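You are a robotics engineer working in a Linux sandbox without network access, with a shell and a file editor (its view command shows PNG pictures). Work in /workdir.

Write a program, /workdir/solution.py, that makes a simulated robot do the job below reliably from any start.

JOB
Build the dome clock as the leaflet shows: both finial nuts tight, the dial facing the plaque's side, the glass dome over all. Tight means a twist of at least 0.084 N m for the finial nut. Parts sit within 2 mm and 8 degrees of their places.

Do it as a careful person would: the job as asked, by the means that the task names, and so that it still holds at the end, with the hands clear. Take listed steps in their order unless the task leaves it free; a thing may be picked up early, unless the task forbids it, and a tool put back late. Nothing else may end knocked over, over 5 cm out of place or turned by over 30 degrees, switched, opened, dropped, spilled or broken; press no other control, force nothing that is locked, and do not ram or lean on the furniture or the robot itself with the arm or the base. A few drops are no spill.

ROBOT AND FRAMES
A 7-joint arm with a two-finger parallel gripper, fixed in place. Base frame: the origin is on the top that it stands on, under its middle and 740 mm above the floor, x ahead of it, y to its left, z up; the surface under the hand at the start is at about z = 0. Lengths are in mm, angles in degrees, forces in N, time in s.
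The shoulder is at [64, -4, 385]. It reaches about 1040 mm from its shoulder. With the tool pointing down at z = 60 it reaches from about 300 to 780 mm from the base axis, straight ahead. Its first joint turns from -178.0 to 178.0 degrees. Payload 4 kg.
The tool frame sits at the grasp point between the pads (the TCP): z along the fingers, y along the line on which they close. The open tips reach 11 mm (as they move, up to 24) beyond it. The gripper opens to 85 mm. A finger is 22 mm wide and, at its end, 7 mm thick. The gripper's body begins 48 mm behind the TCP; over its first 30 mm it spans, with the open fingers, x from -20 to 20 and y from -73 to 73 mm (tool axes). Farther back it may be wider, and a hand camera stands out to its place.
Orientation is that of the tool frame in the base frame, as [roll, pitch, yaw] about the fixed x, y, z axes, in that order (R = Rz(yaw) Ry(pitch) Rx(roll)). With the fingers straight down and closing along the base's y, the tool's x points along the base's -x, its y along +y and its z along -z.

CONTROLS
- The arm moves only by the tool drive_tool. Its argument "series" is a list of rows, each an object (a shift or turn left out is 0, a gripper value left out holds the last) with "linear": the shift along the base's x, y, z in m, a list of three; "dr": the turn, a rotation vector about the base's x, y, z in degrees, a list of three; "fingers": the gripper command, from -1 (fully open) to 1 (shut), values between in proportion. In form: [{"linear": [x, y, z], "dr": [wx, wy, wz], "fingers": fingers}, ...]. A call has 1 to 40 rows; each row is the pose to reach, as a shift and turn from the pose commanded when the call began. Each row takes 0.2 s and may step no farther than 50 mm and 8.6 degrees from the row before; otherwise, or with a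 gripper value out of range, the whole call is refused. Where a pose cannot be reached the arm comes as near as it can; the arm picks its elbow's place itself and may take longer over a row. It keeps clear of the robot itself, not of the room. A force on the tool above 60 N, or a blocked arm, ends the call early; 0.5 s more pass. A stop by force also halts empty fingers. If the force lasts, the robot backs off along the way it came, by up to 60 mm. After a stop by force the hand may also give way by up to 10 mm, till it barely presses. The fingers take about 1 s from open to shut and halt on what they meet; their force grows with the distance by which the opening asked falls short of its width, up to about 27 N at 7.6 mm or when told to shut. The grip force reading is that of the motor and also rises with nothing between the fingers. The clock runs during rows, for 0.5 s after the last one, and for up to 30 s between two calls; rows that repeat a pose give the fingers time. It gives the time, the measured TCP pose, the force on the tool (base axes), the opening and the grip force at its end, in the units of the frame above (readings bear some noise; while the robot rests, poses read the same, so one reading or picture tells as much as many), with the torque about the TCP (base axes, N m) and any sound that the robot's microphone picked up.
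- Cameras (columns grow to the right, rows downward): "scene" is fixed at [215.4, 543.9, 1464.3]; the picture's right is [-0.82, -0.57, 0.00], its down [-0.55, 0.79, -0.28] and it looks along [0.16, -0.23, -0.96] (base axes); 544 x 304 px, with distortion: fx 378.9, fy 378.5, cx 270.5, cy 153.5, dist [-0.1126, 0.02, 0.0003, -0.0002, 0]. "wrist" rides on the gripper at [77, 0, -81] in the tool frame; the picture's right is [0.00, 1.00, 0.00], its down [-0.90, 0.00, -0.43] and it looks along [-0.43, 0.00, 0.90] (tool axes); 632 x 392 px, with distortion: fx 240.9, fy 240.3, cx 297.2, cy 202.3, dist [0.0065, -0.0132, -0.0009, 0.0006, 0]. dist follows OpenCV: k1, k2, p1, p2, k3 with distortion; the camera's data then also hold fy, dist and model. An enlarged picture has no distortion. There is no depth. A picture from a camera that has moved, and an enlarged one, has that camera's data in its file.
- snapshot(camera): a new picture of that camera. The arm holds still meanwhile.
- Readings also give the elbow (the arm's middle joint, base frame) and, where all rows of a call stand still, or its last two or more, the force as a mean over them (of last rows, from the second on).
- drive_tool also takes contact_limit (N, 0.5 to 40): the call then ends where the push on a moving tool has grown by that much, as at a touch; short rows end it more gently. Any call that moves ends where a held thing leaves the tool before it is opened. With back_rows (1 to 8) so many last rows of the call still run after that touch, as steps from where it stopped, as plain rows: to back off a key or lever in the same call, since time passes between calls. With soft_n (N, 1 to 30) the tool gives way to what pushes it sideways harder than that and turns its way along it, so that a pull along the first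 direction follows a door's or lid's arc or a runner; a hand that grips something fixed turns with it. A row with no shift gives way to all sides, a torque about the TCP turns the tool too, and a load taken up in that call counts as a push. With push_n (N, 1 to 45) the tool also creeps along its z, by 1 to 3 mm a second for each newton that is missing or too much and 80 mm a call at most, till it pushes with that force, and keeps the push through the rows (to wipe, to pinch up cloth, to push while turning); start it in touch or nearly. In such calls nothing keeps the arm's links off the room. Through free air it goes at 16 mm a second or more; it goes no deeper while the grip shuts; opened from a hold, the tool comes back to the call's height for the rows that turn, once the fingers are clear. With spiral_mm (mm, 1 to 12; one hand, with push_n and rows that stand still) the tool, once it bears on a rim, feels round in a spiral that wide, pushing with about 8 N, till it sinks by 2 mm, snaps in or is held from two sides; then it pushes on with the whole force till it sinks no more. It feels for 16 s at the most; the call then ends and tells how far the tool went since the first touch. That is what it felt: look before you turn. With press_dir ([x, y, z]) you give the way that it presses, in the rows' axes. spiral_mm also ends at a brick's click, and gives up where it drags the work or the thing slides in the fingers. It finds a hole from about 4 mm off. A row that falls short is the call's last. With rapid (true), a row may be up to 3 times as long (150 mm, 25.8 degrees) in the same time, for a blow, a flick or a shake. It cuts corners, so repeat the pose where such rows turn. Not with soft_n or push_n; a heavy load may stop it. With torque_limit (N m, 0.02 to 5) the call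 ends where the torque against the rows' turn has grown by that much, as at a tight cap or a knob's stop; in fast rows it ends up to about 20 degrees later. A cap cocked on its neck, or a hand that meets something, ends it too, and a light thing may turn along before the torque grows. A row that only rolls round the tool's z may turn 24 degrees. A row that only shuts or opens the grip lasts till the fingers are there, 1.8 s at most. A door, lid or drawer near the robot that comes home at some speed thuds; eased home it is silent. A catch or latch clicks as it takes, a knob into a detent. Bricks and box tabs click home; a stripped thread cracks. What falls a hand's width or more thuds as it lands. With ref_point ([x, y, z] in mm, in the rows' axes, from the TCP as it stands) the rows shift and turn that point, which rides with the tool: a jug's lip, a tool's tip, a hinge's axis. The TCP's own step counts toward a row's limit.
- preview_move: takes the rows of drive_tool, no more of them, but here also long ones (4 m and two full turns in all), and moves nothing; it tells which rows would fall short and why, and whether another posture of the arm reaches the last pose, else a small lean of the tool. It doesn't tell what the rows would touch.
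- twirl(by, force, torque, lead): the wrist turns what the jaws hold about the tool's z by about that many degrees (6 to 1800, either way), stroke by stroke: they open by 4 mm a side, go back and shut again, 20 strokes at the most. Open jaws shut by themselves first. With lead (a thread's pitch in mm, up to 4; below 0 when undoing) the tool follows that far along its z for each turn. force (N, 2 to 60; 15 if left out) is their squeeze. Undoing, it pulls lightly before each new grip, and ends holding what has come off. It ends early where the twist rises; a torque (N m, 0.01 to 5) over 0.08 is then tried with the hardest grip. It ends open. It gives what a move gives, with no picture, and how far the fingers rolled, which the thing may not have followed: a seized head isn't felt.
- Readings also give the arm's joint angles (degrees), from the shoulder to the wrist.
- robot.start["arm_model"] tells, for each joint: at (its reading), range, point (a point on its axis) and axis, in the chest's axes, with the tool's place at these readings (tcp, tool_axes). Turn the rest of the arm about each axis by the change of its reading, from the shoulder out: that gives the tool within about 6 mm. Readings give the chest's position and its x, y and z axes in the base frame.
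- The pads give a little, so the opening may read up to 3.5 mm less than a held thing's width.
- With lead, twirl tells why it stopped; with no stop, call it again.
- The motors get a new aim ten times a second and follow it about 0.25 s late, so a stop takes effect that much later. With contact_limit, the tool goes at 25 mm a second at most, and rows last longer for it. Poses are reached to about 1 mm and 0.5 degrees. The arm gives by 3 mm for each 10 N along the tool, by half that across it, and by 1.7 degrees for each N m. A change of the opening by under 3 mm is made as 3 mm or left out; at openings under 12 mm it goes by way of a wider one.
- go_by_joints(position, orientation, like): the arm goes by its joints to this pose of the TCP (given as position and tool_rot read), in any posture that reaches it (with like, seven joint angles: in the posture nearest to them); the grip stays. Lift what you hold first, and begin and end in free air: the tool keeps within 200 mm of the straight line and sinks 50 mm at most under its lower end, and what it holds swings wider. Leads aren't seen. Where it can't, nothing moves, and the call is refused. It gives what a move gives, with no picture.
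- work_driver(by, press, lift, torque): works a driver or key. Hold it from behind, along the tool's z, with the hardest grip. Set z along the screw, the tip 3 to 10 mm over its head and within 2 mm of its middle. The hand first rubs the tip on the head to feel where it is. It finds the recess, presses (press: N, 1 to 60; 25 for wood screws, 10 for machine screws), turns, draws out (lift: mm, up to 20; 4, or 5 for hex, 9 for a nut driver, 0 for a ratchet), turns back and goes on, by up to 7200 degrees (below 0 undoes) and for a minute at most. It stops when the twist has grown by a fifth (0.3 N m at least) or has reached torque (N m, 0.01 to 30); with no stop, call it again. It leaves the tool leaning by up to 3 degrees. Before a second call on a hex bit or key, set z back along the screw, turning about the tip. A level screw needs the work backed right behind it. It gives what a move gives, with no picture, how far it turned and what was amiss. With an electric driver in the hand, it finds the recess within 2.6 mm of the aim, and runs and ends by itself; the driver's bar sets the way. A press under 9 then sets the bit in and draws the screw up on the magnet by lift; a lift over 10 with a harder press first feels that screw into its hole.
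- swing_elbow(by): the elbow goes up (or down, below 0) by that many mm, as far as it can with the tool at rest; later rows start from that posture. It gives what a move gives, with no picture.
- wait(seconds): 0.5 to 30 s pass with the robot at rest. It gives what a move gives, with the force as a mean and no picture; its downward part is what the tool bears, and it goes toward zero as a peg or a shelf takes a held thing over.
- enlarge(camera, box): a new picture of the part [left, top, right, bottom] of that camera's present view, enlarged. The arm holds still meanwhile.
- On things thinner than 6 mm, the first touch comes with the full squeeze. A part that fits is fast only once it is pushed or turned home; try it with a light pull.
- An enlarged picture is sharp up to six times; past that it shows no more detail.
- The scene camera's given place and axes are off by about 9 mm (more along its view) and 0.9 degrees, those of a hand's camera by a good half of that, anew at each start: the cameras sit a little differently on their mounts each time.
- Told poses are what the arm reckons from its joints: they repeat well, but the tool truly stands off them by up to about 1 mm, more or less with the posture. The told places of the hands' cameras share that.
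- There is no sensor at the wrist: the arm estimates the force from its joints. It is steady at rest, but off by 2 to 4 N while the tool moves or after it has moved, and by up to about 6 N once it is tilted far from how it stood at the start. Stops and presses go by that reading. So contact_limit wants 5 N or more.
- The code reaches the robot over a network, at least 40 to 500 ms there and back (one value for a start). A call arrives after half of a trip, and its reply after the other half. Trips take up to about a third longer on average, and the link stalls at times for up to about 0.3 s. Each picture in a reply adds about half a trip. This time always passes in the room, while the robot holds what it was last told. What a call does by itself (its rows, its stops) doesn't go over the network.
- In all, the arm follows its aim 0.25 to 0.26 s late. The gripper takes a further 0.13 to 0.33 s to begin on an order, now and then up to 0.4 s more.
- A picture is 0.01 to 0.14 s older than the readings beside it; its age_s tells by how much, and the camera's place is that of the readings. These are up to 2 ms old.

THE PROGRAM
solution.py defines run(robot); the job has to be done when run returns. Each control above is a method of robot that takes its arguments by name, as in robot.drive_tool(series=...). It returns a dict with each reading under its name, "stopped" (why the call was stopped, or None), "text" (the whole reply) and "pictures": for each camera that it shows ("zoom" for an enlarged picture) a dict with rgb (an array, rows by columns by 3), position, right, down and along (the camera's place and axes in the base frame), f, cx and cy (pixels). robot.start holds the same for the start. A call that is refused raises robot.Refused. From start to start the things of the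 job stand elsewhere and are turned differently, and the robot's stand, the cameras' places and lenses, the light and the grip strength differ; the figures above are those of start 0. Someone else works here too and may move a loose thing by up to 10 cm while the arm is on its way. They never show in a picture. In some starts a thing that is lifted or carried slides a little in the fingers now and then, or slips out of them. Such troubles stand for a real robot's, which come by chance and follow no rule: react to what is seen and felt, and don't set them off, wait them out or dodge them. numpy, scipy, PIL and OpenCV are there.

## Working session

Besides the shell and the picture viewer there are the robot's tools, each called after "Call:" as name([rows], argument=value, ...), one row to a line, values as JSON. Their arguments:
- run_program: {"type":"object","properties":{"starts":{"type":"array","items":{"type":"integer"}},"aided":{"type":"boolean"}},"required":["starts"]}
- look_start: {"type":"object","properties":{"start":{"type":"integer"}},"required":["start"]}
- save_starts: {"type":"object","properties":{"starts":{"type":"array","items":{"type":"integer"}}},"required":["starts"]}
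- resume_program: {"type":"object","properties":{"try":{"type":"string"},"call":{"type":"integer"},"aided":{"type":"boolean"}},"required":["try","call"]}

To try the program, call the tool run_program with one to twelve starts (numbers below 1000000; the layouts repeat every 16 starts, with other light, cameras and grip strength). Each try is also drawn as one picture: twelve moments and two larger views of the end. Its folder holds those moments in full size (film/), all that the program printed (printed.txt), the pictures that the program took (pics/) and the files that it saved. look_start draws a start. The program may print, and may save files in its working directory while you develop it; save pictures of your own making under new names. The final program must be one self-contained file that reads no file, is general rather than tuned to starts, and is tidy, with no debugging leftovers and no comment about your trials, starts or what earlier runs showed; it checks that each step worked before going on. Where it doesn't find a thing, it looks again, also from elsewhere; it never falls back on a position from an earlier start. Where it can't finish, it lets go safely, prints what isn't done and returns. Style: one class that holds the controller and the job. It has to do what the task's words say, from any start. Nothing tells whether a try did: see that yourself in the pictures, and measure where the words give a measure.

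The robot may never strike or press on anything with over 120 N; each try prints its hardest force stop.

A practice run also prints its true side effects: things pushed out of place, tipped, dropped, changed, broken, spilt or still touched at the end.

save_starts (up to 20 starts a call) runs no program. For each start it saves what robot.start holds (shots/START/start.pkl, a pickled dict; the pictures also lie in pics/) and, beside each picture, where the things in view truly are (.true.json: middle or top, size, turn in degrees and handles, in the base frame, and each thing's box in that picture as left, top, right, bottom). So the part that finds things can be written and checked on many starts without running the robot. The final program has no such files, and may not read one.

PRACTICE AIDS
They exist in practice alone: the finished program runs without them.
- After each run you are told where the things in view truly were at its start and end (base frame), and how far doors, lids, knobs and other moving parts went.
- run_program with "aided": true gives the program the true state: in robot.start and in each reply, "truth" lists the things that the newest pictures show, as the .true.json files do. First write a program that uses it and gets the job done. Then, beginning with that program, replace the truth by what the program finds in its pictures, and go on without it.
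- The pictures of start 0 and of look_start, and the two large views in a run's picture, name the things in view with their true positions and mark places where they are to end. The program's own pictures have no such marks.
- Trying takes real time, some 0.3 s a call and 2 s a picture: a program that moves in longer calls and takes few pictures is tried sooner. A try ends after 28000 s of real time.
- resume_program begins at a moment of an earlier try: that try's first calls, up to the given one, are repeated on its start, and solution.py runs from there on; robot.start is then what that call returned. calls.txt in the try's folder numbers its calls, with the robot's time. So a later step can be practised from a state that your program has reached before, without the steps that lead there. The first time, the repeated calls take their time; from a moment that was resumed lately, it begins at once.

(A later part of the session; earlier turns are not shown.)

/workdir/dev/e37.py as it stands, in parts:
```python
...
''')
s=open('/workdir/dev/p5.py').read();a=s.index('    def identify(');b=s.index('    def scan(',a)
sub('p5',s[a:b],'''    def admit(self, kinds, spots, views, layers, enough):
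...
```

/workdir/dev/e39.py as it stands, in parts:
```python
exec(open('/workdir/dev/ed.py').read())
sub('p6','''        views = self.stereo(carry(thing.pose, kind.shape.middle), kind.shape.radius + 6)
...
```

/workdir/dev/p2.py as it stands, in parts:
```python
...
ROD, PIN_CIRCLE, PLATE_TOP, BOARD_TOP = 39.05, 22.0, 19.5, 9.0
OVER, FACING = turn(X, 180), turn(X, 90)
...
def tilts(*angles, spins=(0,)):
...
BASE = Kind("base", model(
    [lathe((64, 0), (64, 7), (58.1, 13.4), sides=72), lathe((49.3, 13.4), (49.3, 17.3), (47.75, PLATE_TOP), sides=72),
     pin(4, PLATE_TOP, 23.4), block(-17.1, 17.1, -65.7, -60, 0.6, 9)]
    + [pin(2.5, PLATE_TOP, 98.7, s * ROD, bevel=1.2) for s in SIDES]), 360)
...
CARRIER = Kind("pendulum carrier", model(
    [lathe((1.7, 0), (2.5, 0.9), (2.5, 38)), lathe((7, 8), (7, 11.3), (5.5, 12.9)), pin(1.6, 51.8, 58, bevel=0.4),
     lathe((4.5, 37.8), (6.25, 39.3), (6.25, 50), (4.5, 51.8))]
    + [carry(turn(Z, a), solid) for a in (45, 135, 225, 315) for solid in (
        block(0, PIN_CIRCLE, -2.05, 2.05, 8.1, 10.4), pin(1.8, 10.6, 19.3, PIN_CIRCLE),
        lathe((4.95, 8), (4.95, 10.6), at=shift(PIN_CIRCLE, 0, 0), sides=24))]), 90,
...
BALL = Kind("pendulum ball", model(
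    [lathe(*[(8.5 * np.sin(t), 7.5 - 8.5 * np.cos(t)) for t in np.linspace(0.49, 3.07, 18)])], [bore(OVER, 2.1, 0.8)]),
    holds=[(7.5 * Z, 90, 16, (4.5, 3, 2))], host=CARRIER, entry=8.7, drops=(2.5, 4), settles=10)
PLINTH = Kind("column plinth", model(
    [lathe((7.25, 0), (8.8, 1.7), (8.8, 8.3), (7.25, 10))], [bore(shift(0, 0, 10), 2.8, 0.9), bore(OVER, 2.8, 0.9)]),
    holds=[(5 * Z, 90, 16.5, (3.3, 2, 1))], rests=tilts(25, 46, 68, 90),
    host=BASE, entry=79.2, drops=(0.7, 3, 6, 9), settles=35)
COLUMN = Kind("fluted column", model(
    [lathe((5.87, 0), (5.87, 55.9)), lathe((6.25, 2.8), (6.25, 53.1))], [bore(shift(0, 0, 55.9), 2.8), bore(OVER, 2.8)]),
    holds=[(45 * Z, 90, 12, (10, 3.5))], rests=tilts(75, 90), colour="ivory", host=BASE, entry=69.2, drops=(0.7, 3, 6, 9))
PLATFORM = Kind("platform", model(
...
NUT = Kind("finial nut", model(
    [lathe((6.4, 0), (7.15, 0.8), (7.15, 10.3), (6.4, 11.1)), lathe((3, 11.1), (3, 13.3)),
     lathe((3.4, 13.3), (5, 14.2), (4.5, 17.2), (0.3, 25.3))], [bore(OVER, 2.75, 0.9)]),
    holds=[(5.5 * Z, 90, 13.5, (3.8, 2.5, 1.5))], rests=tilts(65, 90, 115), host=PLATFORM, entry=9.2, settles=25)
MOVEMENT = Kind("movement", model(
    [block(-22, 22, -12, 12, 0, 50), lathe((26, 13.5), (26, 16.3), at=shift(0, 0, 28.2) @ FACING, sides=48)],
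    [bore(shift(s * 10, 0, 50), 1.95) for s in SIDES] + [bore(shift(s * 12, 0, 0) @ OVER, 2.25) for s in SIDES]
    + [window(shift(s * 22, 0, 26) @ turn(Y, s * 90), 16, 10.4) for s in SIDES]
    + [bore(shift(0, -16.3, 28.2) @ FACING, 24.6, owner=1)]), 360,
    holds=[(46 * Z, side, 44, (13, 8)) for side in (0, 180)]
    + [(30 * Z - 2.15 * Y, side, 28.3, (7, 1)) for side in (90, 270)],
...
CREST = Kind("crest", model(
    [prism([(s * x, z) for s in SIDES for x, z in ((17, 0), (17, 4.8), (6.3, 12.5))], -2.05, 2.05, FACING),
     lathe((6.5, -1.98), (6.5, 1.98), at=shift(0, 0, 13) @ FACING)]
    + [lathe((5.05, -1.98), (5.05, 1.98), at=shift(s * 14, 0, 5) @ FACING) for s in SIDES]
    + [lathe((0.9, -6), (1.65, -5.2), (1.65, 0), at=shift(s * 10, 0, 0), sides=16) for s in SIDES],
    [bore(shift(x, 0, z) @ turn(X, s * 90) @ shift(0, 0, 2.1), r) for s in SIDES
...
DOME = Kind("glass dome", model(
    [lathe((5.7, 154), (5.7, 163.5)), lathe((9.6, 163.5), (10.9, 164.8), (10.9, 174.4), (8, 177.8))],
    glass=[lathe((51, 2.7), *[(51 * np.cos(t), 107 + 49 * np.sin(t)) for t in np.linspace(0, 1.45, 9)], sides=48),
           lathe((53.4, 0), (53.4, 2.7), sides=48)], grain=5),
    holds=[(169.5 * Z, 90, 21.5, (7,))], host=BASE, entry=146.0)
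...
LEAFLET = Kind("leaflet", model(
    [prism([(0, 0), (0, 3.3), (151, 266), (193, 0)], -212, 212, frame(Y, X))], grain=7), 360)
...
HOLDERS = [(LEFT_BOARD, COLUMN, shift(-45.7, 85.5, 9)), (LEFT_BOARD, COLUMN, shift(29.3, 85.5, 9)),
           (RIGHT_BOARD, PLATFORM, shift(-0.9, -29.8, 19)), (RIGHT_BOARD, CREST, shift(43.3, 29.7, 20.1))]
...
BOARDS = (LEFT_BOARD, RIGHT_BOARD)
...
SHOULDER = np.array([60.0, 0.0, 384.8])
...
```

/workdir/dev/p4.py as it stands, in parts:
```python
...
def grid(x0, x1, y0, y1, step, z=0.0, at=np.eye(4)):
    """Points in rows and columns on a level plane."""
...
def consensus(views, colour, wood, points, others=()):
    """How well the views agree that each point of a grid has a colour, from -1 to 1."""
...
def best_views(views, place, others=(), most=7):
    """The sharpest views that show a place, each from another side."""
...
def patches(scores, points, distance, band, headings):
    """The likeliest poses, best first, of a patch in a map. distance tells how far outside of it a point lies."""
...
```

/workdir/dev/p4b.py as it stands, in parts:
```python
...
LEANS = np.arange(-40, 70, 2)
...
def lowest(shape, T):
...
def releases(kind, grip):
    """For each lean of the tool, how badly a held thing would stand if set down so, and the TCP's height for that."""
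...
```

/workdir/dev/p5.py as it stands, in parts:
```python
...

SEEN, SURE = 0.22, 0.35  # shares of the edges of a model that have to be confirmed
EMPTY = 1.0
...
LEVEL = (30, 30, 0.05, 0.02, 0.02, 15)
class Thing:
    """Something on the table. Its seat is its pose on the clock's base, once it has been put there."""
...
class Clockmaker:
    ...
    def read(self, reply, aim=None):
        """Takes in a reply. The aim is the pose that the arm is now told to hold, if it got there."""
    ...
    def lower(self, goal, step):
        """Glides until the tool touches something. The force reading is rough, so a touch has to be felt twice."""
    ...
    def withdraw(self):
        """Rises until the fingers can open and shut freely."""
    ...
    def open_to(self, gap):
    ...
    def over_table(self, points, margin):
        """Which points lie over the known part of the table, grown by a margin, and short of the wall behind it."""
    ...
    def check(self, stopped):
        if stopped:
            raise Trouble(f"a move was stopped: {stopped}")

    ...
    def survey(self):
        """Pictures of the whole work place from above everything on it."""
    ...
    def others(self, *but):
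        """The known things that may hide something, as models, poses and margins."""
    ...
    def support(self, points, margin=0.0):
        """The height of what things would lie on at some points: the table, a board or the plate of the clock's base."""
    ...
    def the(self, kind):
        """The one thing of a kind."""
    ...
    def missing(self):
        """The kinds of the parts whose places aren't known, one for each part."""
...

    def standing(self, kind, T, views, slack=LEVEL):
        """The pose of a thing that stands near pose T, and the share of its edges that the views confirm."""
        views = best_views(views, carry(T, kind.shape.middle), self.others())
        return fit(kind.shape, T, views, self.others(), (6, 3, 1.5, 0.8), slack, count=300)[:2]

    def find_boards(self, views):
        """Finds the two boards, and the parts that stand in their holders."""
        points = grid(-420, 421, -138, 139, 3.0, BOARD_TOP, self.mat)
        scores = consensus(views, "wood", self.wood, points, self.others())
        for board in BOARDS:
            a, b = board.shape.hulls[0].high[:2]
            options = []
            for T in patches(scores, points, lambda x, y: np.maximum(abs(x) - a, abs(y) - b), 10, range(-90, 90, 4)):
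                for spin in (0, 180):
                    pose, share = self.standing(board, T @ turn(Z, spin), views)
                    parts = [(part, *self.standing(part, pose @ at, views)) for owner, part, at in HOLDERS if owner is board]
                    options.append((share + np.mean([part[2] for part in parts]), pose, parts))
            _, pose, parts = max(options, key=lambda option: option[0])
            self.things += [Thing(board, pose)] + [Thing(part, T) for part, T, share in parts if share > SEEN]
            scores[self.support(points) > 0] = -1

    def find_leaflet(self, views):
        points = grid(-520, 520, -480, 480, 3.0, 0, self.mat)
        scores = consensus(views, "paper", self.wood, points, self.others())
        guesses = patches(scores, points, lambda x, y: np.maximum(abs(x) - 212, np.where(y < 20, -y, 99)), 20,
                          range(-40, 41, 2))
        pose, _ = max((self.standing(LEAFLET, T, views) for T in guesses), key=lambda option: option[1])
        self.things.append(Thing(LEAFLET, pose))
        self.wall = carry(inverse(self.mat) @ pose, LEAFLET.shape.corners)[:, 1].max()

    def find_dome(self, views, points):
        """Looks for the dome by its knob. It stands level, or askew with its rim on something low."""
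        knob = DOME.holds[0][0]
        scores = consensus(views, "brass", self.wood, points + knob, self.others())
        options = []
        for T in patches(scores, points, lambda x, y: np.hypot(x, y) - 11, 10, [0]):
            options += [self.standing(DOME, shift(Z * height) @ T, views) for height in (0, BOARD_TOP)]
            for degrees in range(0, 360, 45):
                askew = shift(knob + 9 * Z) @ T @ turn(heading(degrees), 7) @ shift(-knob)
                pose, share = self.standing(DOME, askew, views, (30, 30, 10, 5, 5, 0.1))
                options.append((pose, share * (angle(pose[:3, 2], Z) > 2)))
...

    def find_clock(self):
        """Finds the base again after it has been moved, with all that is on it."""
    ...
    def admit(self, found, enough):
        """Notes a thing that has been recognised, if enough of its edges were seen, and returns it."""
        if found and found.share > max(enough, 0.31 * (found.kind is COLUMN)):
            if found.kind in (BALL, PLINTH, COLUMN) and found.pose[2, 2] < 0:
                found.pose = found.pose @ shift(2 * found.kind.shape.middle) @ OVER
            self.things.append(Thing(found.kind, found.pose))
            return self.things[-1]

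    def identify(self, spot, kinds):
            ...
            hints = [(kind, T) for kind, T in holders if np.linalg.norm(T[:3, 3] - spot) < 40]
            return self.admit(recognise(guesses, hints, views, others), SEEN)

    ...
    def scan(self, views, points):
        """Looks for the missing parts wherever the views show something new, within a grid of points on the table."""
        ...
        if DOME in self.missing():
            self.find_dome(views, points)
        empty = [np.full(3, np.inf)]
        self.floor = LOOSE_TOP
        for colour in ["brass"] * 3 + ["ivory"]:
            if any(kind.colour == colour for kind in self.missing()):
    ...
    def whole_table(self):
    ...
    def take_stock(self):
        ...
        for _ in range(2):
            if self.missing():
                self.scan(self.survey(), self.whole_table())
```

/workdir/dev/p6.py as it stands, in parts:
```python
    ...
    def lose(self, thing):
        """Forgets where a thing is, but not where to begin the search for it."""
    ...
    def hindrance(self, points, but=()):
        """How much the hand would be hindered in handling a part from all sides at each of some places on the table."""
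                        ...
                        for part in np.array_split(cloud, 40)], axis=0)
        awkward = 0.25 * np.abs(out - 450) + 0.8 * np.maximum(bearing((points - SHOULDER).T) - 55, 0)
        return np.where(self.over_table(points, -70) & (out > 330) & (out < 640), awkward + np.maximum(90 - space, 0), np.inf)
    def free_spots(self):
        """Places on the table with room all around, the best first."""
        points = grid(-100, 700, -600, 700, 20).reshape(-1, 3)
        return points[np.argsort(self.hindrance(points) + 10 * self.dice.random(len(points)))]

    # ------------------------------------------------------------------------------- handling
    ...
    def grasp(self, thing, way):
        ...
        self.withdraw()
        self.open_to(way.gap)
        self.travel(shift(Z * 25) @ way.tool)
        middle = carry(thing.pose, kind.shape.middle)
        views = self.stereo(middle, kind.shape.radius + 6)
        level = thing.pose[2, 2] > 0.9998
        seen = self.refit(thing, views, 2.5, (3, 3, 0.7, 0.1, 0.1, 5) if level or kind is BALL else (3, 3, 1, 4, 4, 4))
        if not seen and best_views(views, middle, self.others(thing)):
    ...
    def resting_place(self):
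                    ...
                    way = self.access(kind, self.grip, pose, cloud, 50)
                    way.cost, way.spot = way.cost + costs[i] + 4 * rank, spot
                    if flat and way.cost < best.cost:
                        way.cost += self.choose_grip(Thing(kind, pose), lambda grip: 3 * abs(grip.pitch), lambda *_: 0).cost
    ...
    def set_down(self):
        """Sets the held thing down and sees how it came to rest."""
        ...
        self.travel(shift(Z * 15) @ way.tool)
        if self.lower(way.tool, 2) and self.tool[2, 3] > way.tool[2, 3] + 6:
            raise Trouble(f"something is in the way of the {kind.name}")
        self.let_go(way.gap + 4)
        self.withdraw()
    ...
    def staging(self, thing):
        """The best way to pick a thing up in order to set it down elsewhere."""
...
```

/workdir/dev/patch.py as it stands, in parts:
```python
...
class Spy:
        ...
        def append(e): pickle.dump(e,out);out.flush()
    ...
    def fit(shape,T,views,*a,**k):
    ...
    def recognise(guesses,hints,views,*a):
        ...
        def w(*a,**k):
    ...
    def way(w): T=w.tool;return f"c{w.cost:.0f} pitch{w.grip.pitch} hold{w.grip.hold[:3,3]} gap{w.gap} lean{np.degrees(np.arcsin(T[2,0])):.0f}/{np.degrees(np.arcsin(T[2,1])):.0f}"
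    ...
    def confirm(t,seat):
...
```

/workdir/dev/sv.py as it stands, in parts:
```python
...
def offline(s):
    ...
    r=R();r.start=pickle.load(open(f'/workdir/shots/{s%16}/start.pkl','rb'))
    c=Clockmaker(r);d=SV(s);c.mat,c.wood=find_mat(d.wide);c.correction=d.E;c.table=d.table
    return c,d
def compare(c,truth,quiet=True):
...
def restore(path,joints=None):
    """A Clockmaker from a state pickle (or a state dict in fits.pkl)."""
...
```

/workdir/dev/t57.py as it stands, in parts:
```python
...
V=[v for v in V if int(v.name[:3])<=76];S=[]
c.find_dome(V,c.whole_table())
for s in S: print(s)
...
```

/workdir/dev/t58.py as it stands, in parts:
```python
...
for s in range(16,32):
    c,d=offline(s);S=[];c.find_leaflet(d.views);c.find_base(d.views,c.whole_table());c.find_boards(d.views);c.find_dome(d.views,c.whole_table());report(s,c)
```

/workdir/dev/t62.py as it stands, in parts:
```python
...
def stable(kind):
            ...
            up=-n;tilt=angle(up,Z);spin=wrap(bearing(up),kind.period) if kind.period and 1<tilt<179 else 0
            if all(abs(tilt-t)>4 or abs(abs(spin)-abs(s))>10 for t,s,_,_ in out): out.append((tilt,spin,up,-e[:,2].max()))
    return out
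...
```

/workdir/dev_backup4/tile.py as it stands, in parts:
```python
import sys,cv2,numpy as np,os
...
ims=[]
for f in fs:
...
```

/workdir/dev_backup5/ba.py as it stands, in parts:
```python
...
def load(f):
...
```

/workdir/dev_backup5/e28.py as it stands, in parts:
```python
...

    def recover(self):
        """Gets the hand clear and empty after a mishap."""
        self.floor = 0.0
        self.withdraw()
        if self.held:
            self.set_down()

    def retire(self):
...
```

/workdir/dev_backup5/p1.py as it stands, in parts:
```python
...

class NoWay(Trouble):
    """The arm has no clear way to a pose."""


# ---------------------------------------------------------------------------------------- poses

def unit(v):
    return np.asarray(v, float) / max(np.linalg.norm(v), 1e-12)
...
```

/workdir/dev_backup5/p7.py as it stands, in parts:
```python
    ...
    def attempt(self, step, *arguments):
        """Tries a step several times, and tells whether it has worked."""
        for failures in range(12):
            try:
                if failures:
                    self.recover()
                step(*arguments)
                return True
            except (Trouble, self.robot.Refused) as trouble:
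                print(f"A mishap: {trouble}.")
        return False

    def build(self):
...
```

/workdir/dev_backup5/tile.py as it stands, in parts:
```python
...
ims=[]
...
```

```bash
cd /workdir && cp -r dev dev_backup6 && cat dev/ed.py && cat > dev/e40.py <<'E'
exec(open('/workdir/dev/ed.py').read())
sub('p1','''class NoWay(Trouble):
    """The arm has no clear way to a pose."""
''','''class NoWay(Trouble):
    """The arm has no clear way to a pose."""


class Bump(Trouble):
    """A move was stopped on its way."""
''')
sub('p5','raise Trouble(f"a move was stopped: {stopped}")','raise Bump(f"a move was stopped: {stopped}")')
sub('p2','holds=[(45 * Z, 90, 12, (10, 3.5))], rests=tilts(75, 90), colour="ivory", host=BASE, entry=69.2, drops=(0.7, 3, 6, 9))',
 'holds=[(45 * Z, 90, 12, (10, 3.5, 2))], rests=tilts(15, 30, 45, 60, 75, 90), colour="ivory",\n    host=BASE, entry=69.2, drops=(0.7, 3, 6, 9))')
sub('p2','holds=[(46 * Z, side, 44, (13, 8)) for side in (0, 180)]','holds=[(46 * Z, side, 44, (13, 8, 4)) for side in (0, 180)]')
sub('p5','''        """The pose of a thing that stands near pose T, and the share of its edges that the views confirm."""
        views = best_views(views, carry(T, kind.shape.middle), self.others())
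        return fit(kind.shape, T, views, self.others(), (6, 3, 1.5, 0.8), slack, count=300)[:2]
''','''        """The pose of a thing that stands near pose T, and the share of its edges that the views confirm.

        Views that show only a little of the thing count for less.
        """
        views = best_views(views, carry(T, kind.shape.middle), self.others())
        pose, share, length = fit(kind.shape, T, views, self.others(), (6, 3, 1.5, 0.8), slack, count=300)
        return pose, min(share, length / kind.shape.radius / 7)
''')
sub('p5','''        scores = consensus(views, "brass", self.wood, points + knob, self.others())
        options = []
''','''        scores = consensus(views, "brass", self.wood, points + knob, self.others())
        scores[~self.over_table(points, 40)] = -1
        options = []
''')
sub('p5','''            self.find_dome(views, points)
        empty =''','''            self.find_dome(views, points)
        if {BASE, DOME} & set(self.missing()):
            return  # the hand has to stay high until the tall things are known
        empty =''')
sub('p5','''        if found and found.share > max(enough, 0.31 * (found.kind is COLUMN)):
            if found.kind in (BALL, PLINTH, COLUMN) and found.pose[2, 2] < 0:
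                found.pose = found.pose @ shift(2 * found.kind.shape.middle) @ OVER
            self.things.append(Thing(found.kind, found.pose))
            return self.things[-1]
''','''        if found and found.share > enough:
            kind, pose = found.kind, found.pose
            middle = carry(pose, kind.shape.middle)
            if kind in (BALL, PLINTH, COLUMN) and pose[2, 2] < 0:
                pose = pose @ shift(2 * kind.shape.middle) @ OVER
            if kind is CREST and abs(pose[2, 1]) > 0.995:
                pose = shift(middle) @ swing(pose[:3, 1], Z * pose[2, 1]) @ shift(-middle) @ pose
            self.things.append(Thing(kind, pose))
            return self.things[-1]
''')
sub('p5','return self.admit(recognise(guesses, hints, views, others), SEEN)','return self.admit(recognise(guesses, hints, views, others), LIKELY)')
sub('p5','SEEN, SURE = 0.22, 0.35  #','SEEN, LIKELY, SURE = 0.22, 0.31, 0.35  #')
sub('p6','level = thing.pose[2, 2] > 0.9998\n','level = np.abs(thing.pose[2, 1:3]).max() > 0.9998\n')
sub('p6','''            self.open_to(way.gap)
            self.lose(thing)
''','''            self.open_to(way.gap)
            self.shunned.append(tool)
            self.lose(thing)
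''')
sub('p6','''        if self.lower(way.tool, 2) and self.tool[2, 3] > way.tool[2, 3] + 6:
            raise Trouble(f"something is in the way of the {kind.name}")
''','''        self.lower(way.tool, 2)
''')
sub('p6','''        """Places on the table with room all around, the best first."""
        points = grid(-100, 700, -600, 700, 20).reshape(-1, 3)
        return points[np.argsort(self.hindrance(points) + 10 * self.dice.random(len(points)))]
''','''        """Places on the table with room all around and not far from the hand, the best first."""
        points = grid(-100, 700, -600, 700, 20).reshape(-1, 3)
        far = np.linalg.norm(points - self.tool[:3, 3], axis=1)
        return points[np.argsort(self.hindrance(points) + 0.06 * far + 10 * self.dice.random(len(points)))]
''')
sub('p6','''                    way.cost, way.spot = way.cost + costs[i] + 4 * rank, spot
''','''                    way.cost += costs[i] + 4 * rank + abs(wrap(towards - bearing(self.tool[:3, 0]))) / 12
                    way.spot = spot
''')
sub('p7','''    def recover(self):
        """Gets the hand clear and empty after a mishap."""
        self.floor = 0.0
        self.withdraw()
        if self.held:
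            self.set_down()
''','''    def recover(self, bumped=False):
        """Gets the hand clear and empty after a mishap. After a bump the dome is sought anew: it may have been moved."""
        self.floor = 0.0
        self.withdraw()
        if self.held:
            self.set_down()
        if bumped and DOME not in self.missing() and self.the(DOME).seat is None:
            self.lose(self.the(DOME))
''')
sub('p7','''        for failures in range(12):
            try:
                if failures:
                    self.recover()
                step(*arguments)
                return True
            except (Trouble, self.robot.Refused) as trouble:
                print(f"A mishap: {trouble}.")
        return False
''','''        mishap = None
        for _ in range(12):
            try:
                if mishap:
                    self.recover(isinstance(mishap, Bump))
                step(*arguments)
                return True
            except (Trouble, self.robot.Refused) as trouble:
                print(f"A mishap: {trouble}.")
                mishap = trouble
        return False
''')
E
python3 dev/e40.py
```

```text
def sub(f,a,b,n=1):
    f=f if '/' in f else f'/workdir/dev/{f}.py'
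    s=open(f).read();assert s.count(a)>=1,(f,a);open(f,'w').write(s.replace(a,b) if n==0 else s.replace(a,b,n))
```

```bash
cd /workdir && cat > dev/e41.py <<'E'
exec(open('/workdir/dev/ed.py').read())
s=open('/workdir/dev/p5.py').read()
a=s.index('    def standing(self');b=s.index('    def find_clock(self')
s=s[:a]+'''    def standing(self, kind, T, views, slack=LEVEL):
        """The pose of a thing that stands near pose T, with the share and the length of its edges that views confirm."""
        views = best_views(views, carry(T, kind.shape.middle), self.others())
        pose, share, length = fit(kind.shape, T, views, self.others(), (6, 3, 1.5, 0.8), slack, count=300)
        return Record(kind=kind, pose=pose, share=share, length=length)

    def find_boards(self, views):
        """Finds the two boards, and the parts that stand in their holders."""
        points = grid(-420, 421, -138, 139, 3.0, BOARD_TOP, self.mat)
        scores = consensus(views, "wood", self.wood, points, self.others())
        for kind in BOARDS:
            a, b = kind.shape.hulls[0].high[:2]
            guesses = patches(scores, points, lambda x, y: np.maximum(abs(x) - a, abs(y) - b), 10, range(-90, 90, 4))
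            boards = [self.standing(kind, T @ turn(Z, spin), views) for T in guesses for spin in (0, 180)]
            for board in boards:
                board.parts = [self.standing(part, board.pose @ at, views) for owner, part, at in HOLDERS if owner is kind]
            board = max(boards, key=lambda board: board.share + np.mean([part.share for part in board.parts]))
            self.things.append(Thing(kind, board.pose))
            for part in board.parts:
                self.admit(part, SEEN)
            scores[self.support(points) > 0] = -1

    def find_leaflet(self, views):
        points = grid(-520, 520, -480, 480, 3.0, 0, self.mat)
        scores = consensus(views, "paper", self.wood, points, self.others())
        guesses = patches(scores, points, lambda x, y: np.maximum(abs(x) - 212, np.where(y < 20, -y, 99)), 20,
                          range(-40, 41, 2))
        pose = max((self.standing(LEAFLET, T, views) for T in guesses), key=lambda found: found.share).pose
        self.things.append(Thing(LEAFLET, pose))
        self.wall = carry(inverse(self.mat) @ pose, LEAFLET.shape.corners)[:, 1].max()

    def find_dome(self, views):
        """Looks for the dome by its knob. It stands level, or askew with its rim on something low."""
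        knob, points = DOME.holds[0][0], self.whole_table()
        scores = consensus(views, "brass", self.wood, points + knob, self.others())
        scores[~self.over_table(points, 40)] = -1
        options = []
        for T in patches(scores, points, lambda x, y: np.hypot(x, y) - 11, 10, [0]):
            options += [self.standing(DOME, shift(Z * height) @ T, views) for height in (0, BOARD_TOP)]
            for degrees in range(0, 360, 45):
                askew = shift(knob + 9 * Z) @ T @ turn(heading(degrees), 7) @ shift(-knob)
                found = self.standing(DOME, askew, views, (30, 30, 10, 5, 5, 0.1))
                options += [found] * int(angle(found.pose[:3, 2], Z) > 2)
        self.admit(max((found for found in options if found.length > 150), key=lambda found: found.share, default=None), SEEN)

    def find_dome_again(self):
        """Looks whether the dome has been moved."""
        dome, views = self.the(DOME), self.survey()
        self.things.remove(dome)
        self.find_dome(views)
        self.things += [dome] * (DOME in self.missing())

    def find_base(self, views, points):
        """Looks for the clock's base by its brass plate and its plaque."""
        points = points + Z * PLATE_TOP
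        scores = consensus(views, "brass", self.wood, points, self.others())
        for T in patches(scores, points, lambda x, y: np.hypot(x, y) - 48, 12, [0]):
            middle = self.standing(BASE, T, views).pose[:3, 3]
            ring = np.array([[middle + 63 * heading(degrees) + 8 * Z for degrees in range(360)]])
            plaque = ndimage.uniform_filter1d(consensus(views, "brass", self.wood, ring)[0], 33, mode="wrap").argmax()
            found = self.standing(BASE, shift(middle) @ turn(Z, plaque + 90), views)
            if found.length > 150 and self.admit(found, SEEN):
                self.things[-1].seat = np.eye(4)
                return

'''+s[b:]
open('/workdir/dev/p5.py','w').write(s)
sub('p5','self.find_dome(views, points)\n        if {','self.find_dome(views)\n        if {')
sub('p5','''                self.scan(self.survey(), self.whole_table())
''','''                self.scan(self.survey(), self.whole_table())
        self.the(BASE), self.the(DOME)
''') if 0 else None
sub('p5','''            if self.missing():
                self.scan(self.survey(), self.whole_table())''','''            if self.missing():
                self.scan(self.survey(), self.whole_table())
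        if {BASE, DOME} & set(self.missing()):
            raise Trouble("the base and the dome have not both been found")''')
sub('p7','''            self.lose(self.the(DOME))
''','''            self.find_dome_again()
''')
sub('p7','''"""Gets the hand clear and empty after a mishap. After a bump the dome is sought anew: it may have been moved."""''','''"""Gets the hand clear and empty after a mishap. A bump may mean that the dome is no longer where it was."""''')
E
python3 dev/e41.py; sed -i 's/c.find_dome(d.views,c.whole_table())/c.find_dome(d.views)/; s/c.find_dome(V,c.whole_table())/c.find_dome(V)/' dev/t58.py dev/t54.py dev/t57.py; (OMP_NUM_THREADS=1 python3 dev/t58.py | cut -c1-150 > /tmp/t58.txt &) ; sed -i 's/abs(abs(spin)-abs(s))>10/abs(spin-s)>10 and (kind is MOVEMENT or abs(abs(spin)-abs(s))>10)/' dev/t62.py; OMP_NUM_THREADS=1 timeout 500 python3 dev/t62.py movement 'fluted column' platform; sleep 45; cat /tmp/t58.txt
```

```text
movement tilt 90 spin -90 margin 22.0 c110>2 c114>2 c122>7 c112>2 c107>1
movement tilt 90 spin 90 margin 23.1 c77>0 c77>2 c88>2 c71>1 c70>1
movement tilt 90 spin -9 margin 9.8 c108>3 c90>1 c90>2 c95>3 c103>3
movement tilt 90 spin -171 margin 9.8 c107>4 c101>3 c97>4 c94>4 c86>0
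movement tilt 0 spin 0 margin 10.5 c55>0 c55>0 c54>0 c54>0 c54>0
movement tilt 171 spin -90 margin 9.3 c305>122 c304>122 c303>122 c303>122 c305>122
movement tilt 27 spin 90 margin 2.0 c59>0 c61>0 c58>1 c62>0 c56>0
fluted column tilt 90 spin 0 margin 0.5 c114>0 c102>0 c106>2 c187>80 c187>81
fluted column tilt 0 spin 0 margin 5.9 c55>0 c54>0 c54>0 c54>0 c53>0
fluted column tilt 180 spin 0 margin 5.9 c200>81 c200>81 c201>81 c199>81 c200>81
platform tilt 0 spin 0 margin 13.1 c162>0 c162>0 c163>0 c163>0 c163>0
platform tilt 147 spin -90 margin 4.4 c210>89 c227>105 c220>87 c218>80 c199>80
platform tilt 180 spin 0 margin 1.1 c186>92 c186>87 c186>87 c180>81 c185>81
platform tilt 90 spin -90 margin 1.8 c102>24 c90>2 c103>23 c102>22 c103>29
16 glas  (x 0.00 0) | base 0.63/876/6 | pend 0.59/610/6 (x 0.33 339) | move 0.51/479/5 (x 0.32 293) | leaf 0.58/611/3 (x 0.47 488) | flut 0.54/82/5 0.
17 glas 0.32/151/1 (x 0.24 99) | base 0.56/873/5 | pend 0.59/645/6 (x 0.28 310) | move 0.54/460/6 (x 0.30 298) | leaf 0.37/316/3 (x 0.35 289) | flut 0
18 glas  (x 0.13 86) | base 0.56/707/6 | pend 0.54/612/5 (x 0.33 436) | move 0.49/558/6 (x 0.29 294) | leaf 0.56/340/2 (x 0.46 457) | flut 0.57/91/4 0
19 glas  (x 0.00 0) | base 0.76/1101/6 | pend 0.64/774/5 (x 0.38 412) | move 0.59/561/5 (x 0.35 308) | leaf 0.54/399/3 (x 0.43 432) | flut 0.62/99/4 0
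20 glas  (x 0.26 76) | base 0.70/1082/6 | pend 0.65/614/5 (x 0.33 471) | move 0.58/662/5 (x 0.35 384) | leaf 0.58/365/2 (x 0.41 314) | flut 0.57/70/4 
21 glas  (x 0.43 142) | base 0.56/798/6 | pend 0.52/584/6 (x 0.35 406) | move 0.51/520/6 (x 0.28 285) | leaf 0.49/484/3 (x 0.44 432) | flut 0.51/80/5 
22 glas  (x 0.22 63) | base 0.63/983/6 | pend 0.52/563/5 (x 0.27 289) | move 0.53/485/5 (x 0.33 325) | leaf 0.53/406/3 (x 0.39 291) | flut 0.58/87/4 0
23 glas  (x 0.43 105) | base 0.67/956/5 | pend 0.61/638/6 (x 0.33 368) | move 0.54/513/6 (x 0.32 316) | leaf 0.68/802/2 (x 0.54 558) | flut 0.59/90/6 
24 glas  (x 0.00 0) | base 0.71/798/6 | pend 0.62/661/5 (x 0.32 373) | move 0.53/553/5 (x 0.32 367) | leaf 0.51/368/3 (x 0.41 293) | flut 0.63/91/4 0.
25 glas  (x 0.00 0) | base 0.64/883/6 | pend 0.55/676/5 (x 0.34 380) | move 0.55/539/6 (x 0.29 294) | leaf 0.46/341/4 (x 0.43 421) | flut 0.50/69/5 0.
26 glas  (x 0.00 0) | base 0.58/898/5 | pend 0.55/580/5 (x 0.26 276) | move 0.45/368/4 (x 0.26 221) | leaf 0.53/391/3 (x 0.42 333) | flut 0.46/65/4 0.
27 glas  (x 0.38 102) | base 0.59/788/6 | pend 0.58/619/6 (x 0.29 340) | move 0.52/482/6 (x 0.30 288) | leaf 0.52/502/4 (x 0.41 403) | flut 0.52/73/5 
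28 glas  (x 0.23 126) | base 0.65/983/6 | pend 0.58/675/6 (x 0.33 445) | move 0.54/613/6 (x 0.30 337) | leaf 0.51/517/3 (x 0.41 397) | flut 0.56/83/6 
29 glas  (x 0.23 93) | base 0.52/769/6 | pend 0.57/632/6 (x 0.25 310) | move 0.52/496/6 (x 0.32 299) | leaf 0.44/358/3 (x 0.40 365) | flut 0.54/77/6 0
30 glas  (x 0.14 84) | base 0.70/958/6 | pend 0.59/698/5 (x 0.33 433) | move 0.56/617/5 (x 0.34 355) | leaf 0.58/393/3 (x 0.42 404) | flut 0.58/91/4 0
31 glas  (x 0.10 60) | base 0.61/770/6 | pend 0.65/649/5 (x 0.34 358) | move 0.53/505/6 (x 0.33 349) | leaf 0.52/475/3 (x 0.44 419) | flut 0.65/90/4 0
```

```bash
cd /workdir && python3 - <<'E'
exec(open('/workdir/dev/sv.py').read())
print(pickle.load(open('dev/cal16.pkl','rb'))[1])
for d in sorted(glob.glob('runs/02[5-7]*')+glob.glob('runs/030*')):
    fs=sorted(glob.glob(d+'/state_*.pkl'),key=lambda f:int(f.split('_')[-1][:-4]))
    if not fs: continue
    s=pickle.load(open(fs[0],'rb'));P={n:carry(inverse(s['mat']),T[:3,3])[:2] for n,T,_,_ in s['things'] if n=='glass dome'}
    M=[(np.minimum(p-s['table'][0],s['table'][1]-p).min().round(),n) for n,p in [(n,carry(inverse(s['mat']),T[:3,3])[:2]) for n,T,_,_ in s['things'] if n not in('stand','leaflet')]]
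    print(d[5:],[m for m,n in M if 'dome' in n],min(M),s['table'].round().ravel())
E
```

```text
[[665.12 163.55]
 [808.39 536.81]
 [706.73 200.29]
 ...
 [356.04 -91.13]
 [379.64 -68.39]
 [422.64 -24.4 ]]
026_start100 [np.float64(207.0)] (np.float64(101.0), 'finial nut') [-632. -380.  560.  256.]
026_start101 [np.float64(165.0)] (np.float64(111.0), 'pendulum ball') [-652. -395.  556.  280.]
026_start105 [np.float64(181.0)] (np.float64(101.0), 'pendulum ball') [-633. -389.  534.  255.]
026_start107 [np.float64(116.0)] (np.float64(66.0), 'pendulum ball') [-572. -374.  502.  225.]
026_start108 [np.float64(193.0)] (np.float64(109.0), 'movement') [-627. -395.  553.  256.]
026_start110 [np.float64(184.0)] (np.float64(78.0), 'pendulum ball') [-640. -383.  556.  236.]
026_start97 [np.float64(161.0)] (np.float64(107.0), 'finial nut') [-653. -380.  486.  271.]
026_start98 [np.float64(200.0)] (np.float64(119.0), 'pendulum ball') [-669. -397.  557.  261.]
027_start112 [np.float64(78.0)] (np.float64(78.0), 'glass dome') [-647. -384.  567.  241.]
027_start115 [np.float64(194.0)] (np.float64(82.0), 'column plinth') [-612. -385.  547.  262.]
027_start118 [np.float64(165.0)] (np.float64(84.0), 'movement') [-622. -387.  555.  222.]
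027_start119 [np.float64(200.0)] (np.float64(74.0), 'column plinth') [-656. -390.  554.  250.]
027_start120 [np.float64(190.0)] (np.float64(82.0), 'column plinth') [-675. -381.  553.  268.]
027_start122 [np.float64(209.0)] (np.float64(104.0), 'finial nut') [-598. -379.  550.  227.]
027_start125 [np.float64(232.0)] (np.float64(5.0), 'column plinth') [-590. -385.  546.  261.]
027_start127 [np.float64(164.0)] (np.float64(95.0), 'pendulum ball') [-672. -388.  506.  247.]
030_start145 [np.float64(96.0)] (np.float64(42.0), 'finial nut') [-623. -386.  415.  203.]
030_start146 [np.float64(-131.0)] (np.float64(-131.0), 'glass dome') [-619. -353.  458.  288.]
030_start148 [np.float64(199.0)] (np.float64(95.0), 'column plinth') [-652. -369.  563.  234.]
030_start149 [np.float64(165.0)] (np.float64(110.0), 'pendulum ball') [-678. -370.  547.  289.]
030_start153 [np.float64(188.0)] (np.float64(92.0), 'pendulum ball') [-585. -386.  547.  244.]
030_start155 [np.float64(146.0)] (np.float64(94.0), 'pendulum ball') [-640. -393.  523.  255.]
030_start156 [np.float64(183.0)] (np.float64(79.0), 'movement') [-639. -393.  536.  234.]
030_start158 [np.float64(174.0)] (np.float64(63.0), 'pendulum ball') [-667. -382.  541.  224.]
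```

```bash
cd /workdir && python3 - <<'E'
exec(open('/workdir/dev/sv.py').read())
for s in range(16,32):
    c,d=offline(s)
    tr=json.load(open(f'shots/{s%16}/pics/000_scene.true.json'))['things']
    P=np.array([carry(inverse(c.mat),t['centre'])[:2] for t in tr if 'board' not in t['name'] and 'leaflet' not in t['name']])
    tb=np.percentile((d.table - c.mat[:2, 3]) @ c.mat[:2, :2], [0.3, 99.7], axis=0)
    th=pickle.load(open(f'dev/things{s}.pkl','rb'))
    try: Q=np.array([carry(inverse(c.mat),t[1][:3,3])[:2] for t in th if t[0] not in('stand','leaflet')])
    except Exception as e: Q=P
    print(s%16,P.min(0).round(),P.max(0).round(),Q.min(0).round(),Q.max(0).round(),tb.round().ravel())
s=pickle.load(open(sorted(glob.glob('runs/027_start125/state_*.pkl'),key=lambda f:int(f.split('_')[-1][:-4]))[0],'rb'))
print([(n,carry(inverse(s['mat']),T[:3,3])[:2].round(),T[:2,3].round()) for n,T,_,_ in s['things'] if 'plinth' in n])
E
```

```text
0 [-382. -200.] [336. 161.] [-379. -196.] [337. 162.] [-664. -383.  570.  264.]
1 [-363. -210.] [323. 117.] [-362. -211.] [379.  98.] [-673. -383.  512.  225.]
2 [-354. -186.] [363. 136.] [-328. -189.] [363. 138.] [-640. -400.  575.  232.]
3 [-397. -308.] [344. 139.] [-398. -307.] [346. 139.] [-609. -381.  558.  285.]
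4 [-354. -212.] [360. 131.] [-356. -271.] [360. 134.] [-647. -361.  564.  268.]
5 [-308. -192.] [369. 170.] [-306. -187.] [371. 167.] [-622. -395.  550.  259.]
6 [-385. -232.] [374. 146.] [-385. -230.] [374. 126.] [-591. -383.  556.  276.]
7 [-365. -256.] [348. 192.] [-364. -272.] [348. 193.] [-643. -378.  553.  286.]
8 [-353. -212.] [349. 186.] [-348. -212.] [348. 186.] [-677. -382.  544.  302.]
9 [-337. -256.] [366. 147.] [-337. -257.] [367. 147.] [-661. -394.  536.  256.]
10 [-421. -232.] [345. 115.] [-421. -232.] [345. 121.] [-641. -389.  554.  223.]
11 [-352. -175.] [372. 161.] [-352. -175.] [372. 174.] [-633. -381.  549.  252.]
12 [-349. -211.] [365. 153.] [-349. -212.] [366. 154.] [-631. -388.  569.  240.]
13 [-344. -256.] [309. 245.] [-347. -253.] [311. 246.] [-609. -395.  540.  211.]
14 [-331. -189.] [367. 158.] [-327. -189.] [367. 157.] [-581. -389.  550.  267.]
15 [-307. -170.] [349. 156.] [-306. -171.] [349. 149.] [-645. -371.  562.  328.]
[('column plinth', array([-267.,  256.]), array([240., 458.])), ('column plinth', array([   2., -198.]), array([513.,   7.]))]
```

```bash
cd /workdir && python3 - <<'E'
exec(open('/workdir/dev/sv.py').read())
for d in sorted(glob.glob('runs/027*')+glob.glob('runs/030*')):
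    fs=sorted(glob.glob(d+'/state_*.pkl'),key=lambda f:int(f.split('_')[-1][:-4]))
    s=pickle.load(open(fs[0],'rb'));L=[T for n,T,_,_ in s['things'] if n=='leaflet'][0];l=inverse(s['mat'])@L
    print(d[5:],round(s['wall']),s['table'][1,1].round(),'leaflet',l[:2,3].round(),round(bearing(l[:3,0])),'robot',carry(inverse(s['mat']),[0,0,0])[:2].round())
E
python3 dev/tile.py pics/t.png 2 1.6 shots/13/pics/000_scene.png shots/1/pics/000_scene.png shots/3/pics/000_scene.png shots/10/pics/000_scene.png
```

```text
027_start112 376 241.0 leaflet [ -9. 183.] 0 robot [ 412. -200.]
027_start115 380 262.0 leaflet [-16. 184.] 1 robot [ 460. -244.]
027_start118 376 222.0 leaflet [-15. 183.] 0 robot [ 456. -301.]
027_start119 371 250.0 leaflet [-28. 172.] -2 robot [ 403. -210.]
027_start120 377 268.0 leaflet [-15. 184.] 0 robot [ 304. -299.]
027_start122 380 227.0 leaflet [-32. 183.] -1 robot [-518. -293.]
027_start125 365 261.0 leaflet [ -8. 171.] 0 robot [-512. -200.]
027_start127 384 247.0 leaflet [ -7. 187.] 1 robot [ 348. -297.]
030_start145 356 203.0 leaflet [-140.  152.] -3 robot [ 447. -146.]
030_start146 390 288.0 leaflet [-113.  176.] -6 robot [ 193. -329.]
030_start148 387 234.0 leaflet [-14. 194.] 0 robot [ 407. -290.]
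030_start149 375 289.0 leaflet [-24. 182.] 0 robot [ 398. -251.]
030_start153 375 244.0 leaflet [-28. 181.] 0 robot [ 442. -202.]
030_start155 378 255.0 leaflet [-41. 179.] 1 robot [ 449. -198.]
030_start156 373 234.0 leaflet [-26. 180.] 0 robot [ 393. -302.]
030_start158 379 224.0 leaflet [-21. 186.] 0 robot [ 449. -299.]
```

View /workdir/pics/t.png

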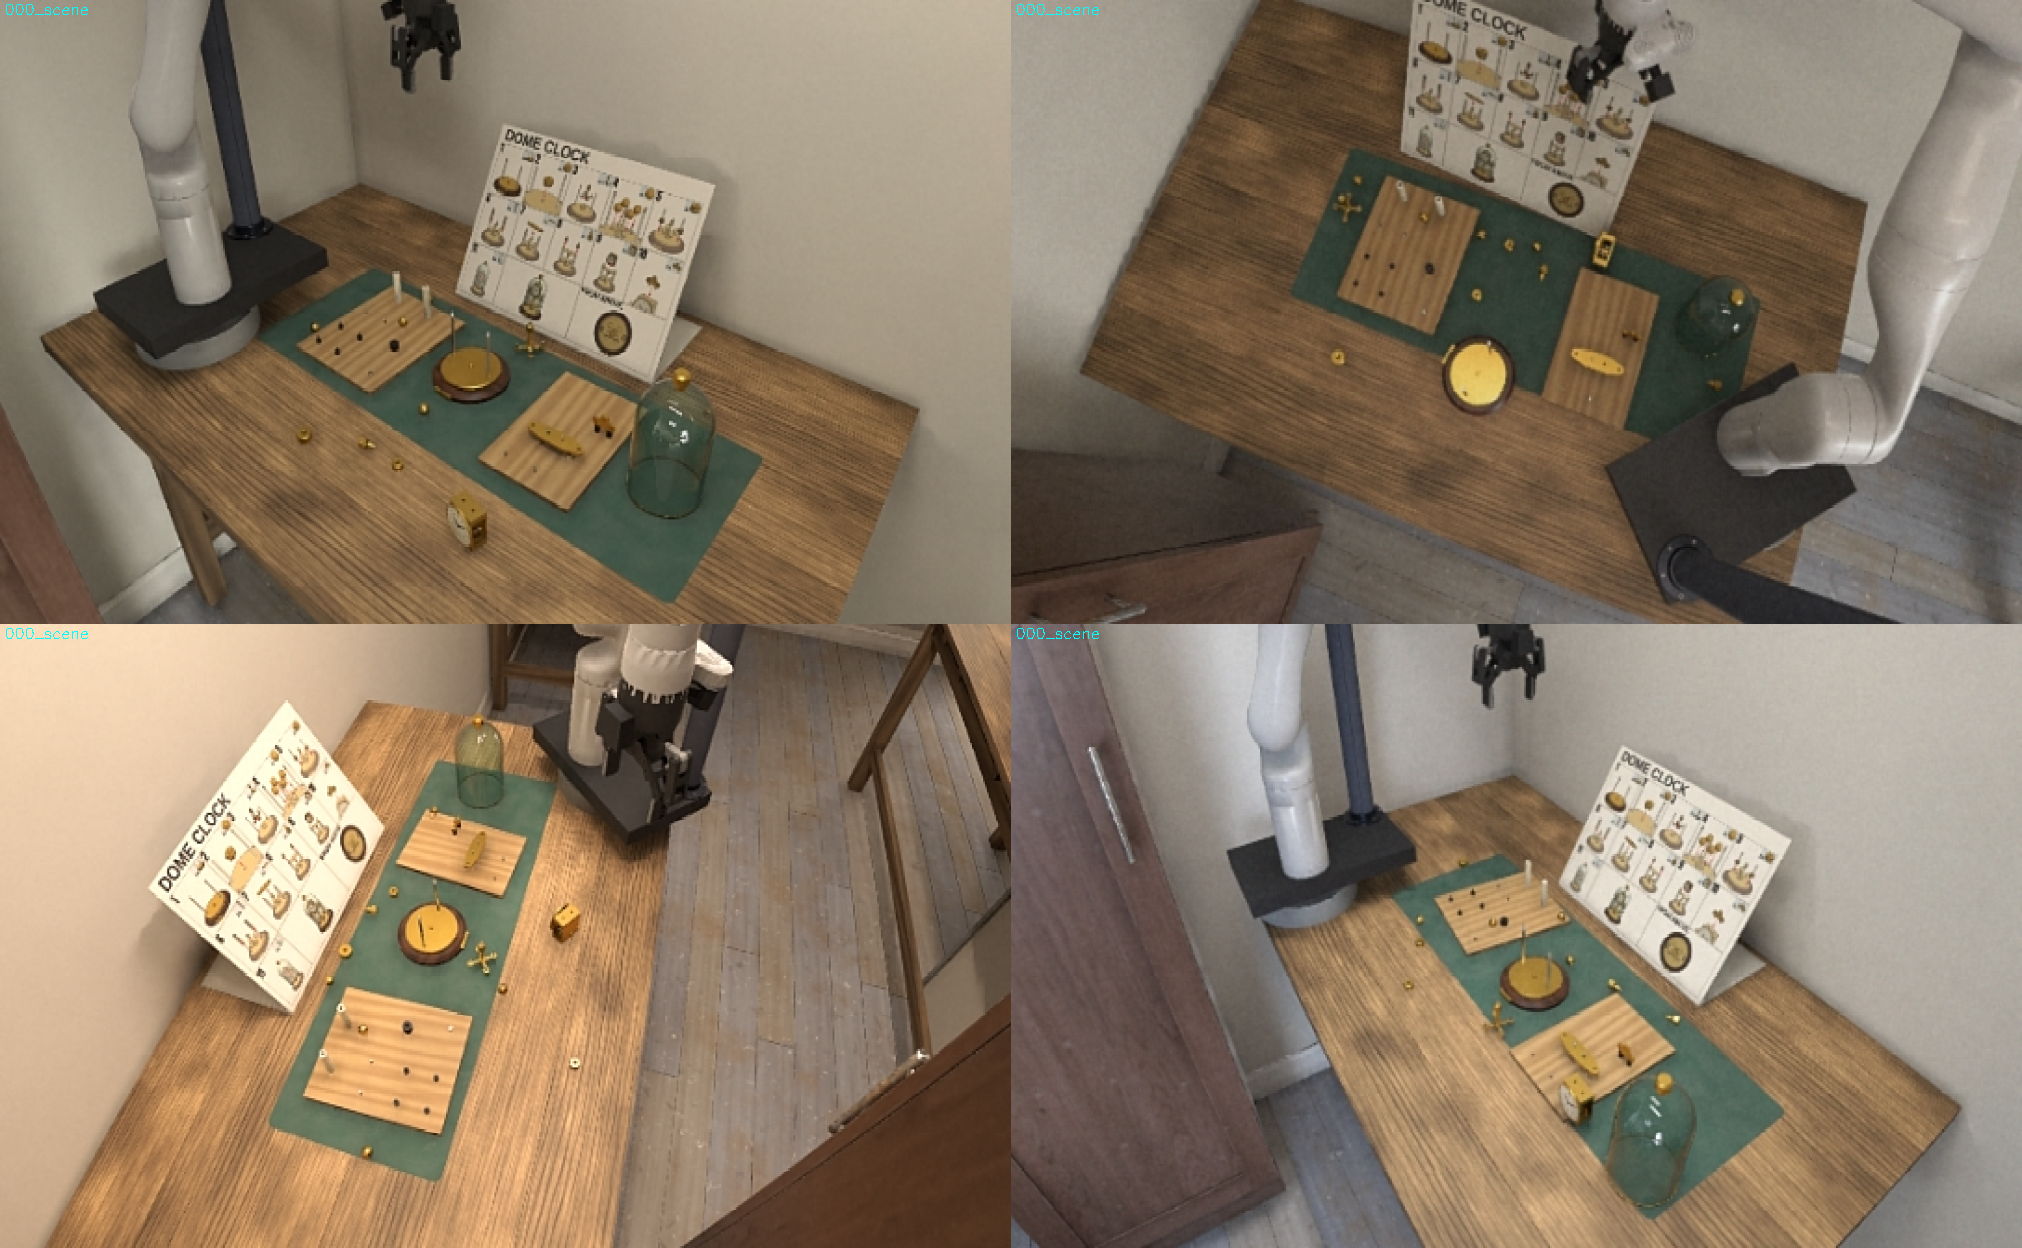

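```bash
cd /workdir && cat > dev/e42.py <<'E'
exec(open('/workdir/dev/ed.py').read())
sub('p5','''LEAFLET.shape.corners)[:, 1].max()
''','''LEAFLET.shape.corners)[:, 1].max()
        self.table[1, 1] = self.wall - 40
''')
sub('p6','''        awkward = 0.25 * np.abs(out - 450)''','''        space = np.minimum(space, self.wall - carry(inverse(self.mat), points)[:, 1] - 105)
        awkward = 0.25 * np.abs(out - 450)''')
sub('/workdir/dev/sv.py',"c.table=d.table\n","c.table=np.percentile((d.table - c.mat[:2, 3]) @ c.mat[:2, :2], [0.3, 99.7], axis=0)\n")
E
python3 dev/e42.py; cat > dev/t64.py <<'E'
exec(open('/workdir/dev/sv.py').read())
c=restore('/workdir/runs/030_start145/state_1664.pkl');spot=c.free_spots()[0];print(spot)
for kind,tilt,spin in((COLUMN,90,0),(NUT,90,0),(NUT,111,0),(PLINTH,90,0),(BALL,80,0),(BALL,100,0),(MOVEMENT,90,90),(CARRIER,110,0)):
    res=[];t0=time.time()
    for yaw in range(0,360,30):
        T=turn(Z,yaw+bearing(spot-SHOULDER))@turn(Y,tilt)@turn(Z,spin)
        T=shift(spot-carry(T,kind.shape.middle)*[1,1,0]-Z*(lowest(kind.shape,T)+.3))@T
        t=Thing(kind,T);c.things.append(t);w=c.staging(t);c.things.pop()
        if w.cost==np.inf: res.append('inf');continue
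        co,_=releases(kind,w.grip);j=co.argmin();after=angle((pointing(0,LEANS[j])@w.grip.hold)[:3,2],Z)
        res.append(f'{yaw}:c{w.cost:.0f}>{after:.0f}')
    print(kind.name,tilt,*res,f'{(time.time()-t0)/12:.1f}s',flush=True)
E
(OMP_NUM_THREADS=1 python3 dev/t58.py | cut -c1-70 > /tmp/t58.txt &) ; OMP_NUM_THREADS=1 python3 dev/t64.py; sleep 100; cat /tmp/t58.txt
```

```text
[160. 380.   0.]
fluted column 90 0:c105>1 30:c113>2 60:c187>81 90:c122>2 120:c123>1 150:c132>1 180:c132>2 210:c120>1 240:c115>1 270:c187>80 300:c115>2 330:c107>1 0.3s
finial nut 90 0:c100>12 30:c101>12 60:c101>12 90:c102>17 120:c104>17 150:c107>17 180:c112>12 210:c109>22 240:c104>20 270:c104>17 300:c102>12 330:c101>12 0.6s
finial nut 111 0:c124>24 30:c125>24 60:c131>24 90:c134>24 120:c137>24 150:c146>24 180:c142>24 210:c137>24 240:c134>24 270:c141>24 300:c127>24 330:c125>24 0.6s
column plinth 90 0:c91>14 30:c91>14 60:c92>14 90:c93>14 120:c98>14 150:c101>22 180:c103>14 210:c101>22 240:c92>14 270:c95>14 300:c94>14 330:c89>14 0.7s
pendulum ball 80 0:c90>2 30:c90>2 60:c91>2 90:c93>2 120:c97>2 150:c104>2 180:c102>2 210:c100>1 240:c99>2 270:c95>2 300:c92>0 330:c90>0 0.4s
pendulum ball 100 0:c164>81 30:c164>81 60:c165>81 90:c167>80 120:c168>82 150:c168>82 180:c166>80 210:c167>82 240:c167>82 270:c167>82 300:c166>80 330:c164>81 0.5s
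movement 90 0:c68>0 30:c76>2 60:c93>7 90:c84>2 120:c88>2 150:c98>1 180:c94>2 210:c86>1 240:c74>0 270:c98>12 300:c77>2 330:c70>0 1.0s
pendulum carrier 110 0:c90>2 30:c109>22 60:c177>80 90:c118>22 120:c114>2 150:c132>22 180:c128>22 210:c121>22 240:c98>2 270:c178>80 300:c111>22 330:c92>2 0.5s
16 glas 0.40/307/3 (x 0.11 67) | base 0.63/876/6 | pend 0.59/610/6 (x 
17 glas 0.51/463/4 (x 0.11 82) | base 0.56/873/5 | pend 0.59/645/6 (x 
18 glas 0.55/492/3 (x 0.18 63) | base 0.56/707/6 | pend 0.54/612/5 (x 
19 glas 0.56/499/3 (x 0.09 68) | base 0.76/1101/6 | pend 0.64/774/5 (x
20 glas 0.53/403/3 (x 0.00 0) | base 0.70/1082/6 | pend 0.65/614/5 (x 
21 glas 0.38/325/3 (x 0.19 56) | base 0.56/798/6 | pend 0.52/584/6 (x 
22 glas 0.55/396/3 (x 0.08 55) | base 0.63/983/6 | pend 0.52/563/5 (x 
23 glas 0.52/389/4 (x 0.22 78) | base 0.67/956/5 | pend 0.61/638/6 (x 
24 glas 0.56/413/3 (x 0.12 72) | base 0.71/798/6 | pend 0.62/661/5 (x 
25 glas 0.56/489/3 (x 0.10 45) | base 0.64/883/6 | pend 0.55/676/5 (x 
26 glas 0.39/374/3 (x 0.12 86) | base 0.58/898/5 | pend 0.55/580/5 (x 
27 glas 0.43/341/3 (x 0.17 63) | base 0.59/788/6 | pend 0.58/619/6 (x 
28 glas 0.45/318/4 (x 0.20 98) | base 0.65/983/6 | pend 0.58/675/6 (x 
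29 glas 0.47/432/5 (x 0.09 89) | base 0.52/769/6 | pend 0.57/632/6 (x 
30 glas 0.52/365/3 (x 0.00 0) | base 0.70/958/6 | pend 0.59/698/5 (x 0
31 glas 0.45/343/4 (x 0.09 75) | base 0.61/770/6 | pend 0.65/649/5 (x 
```

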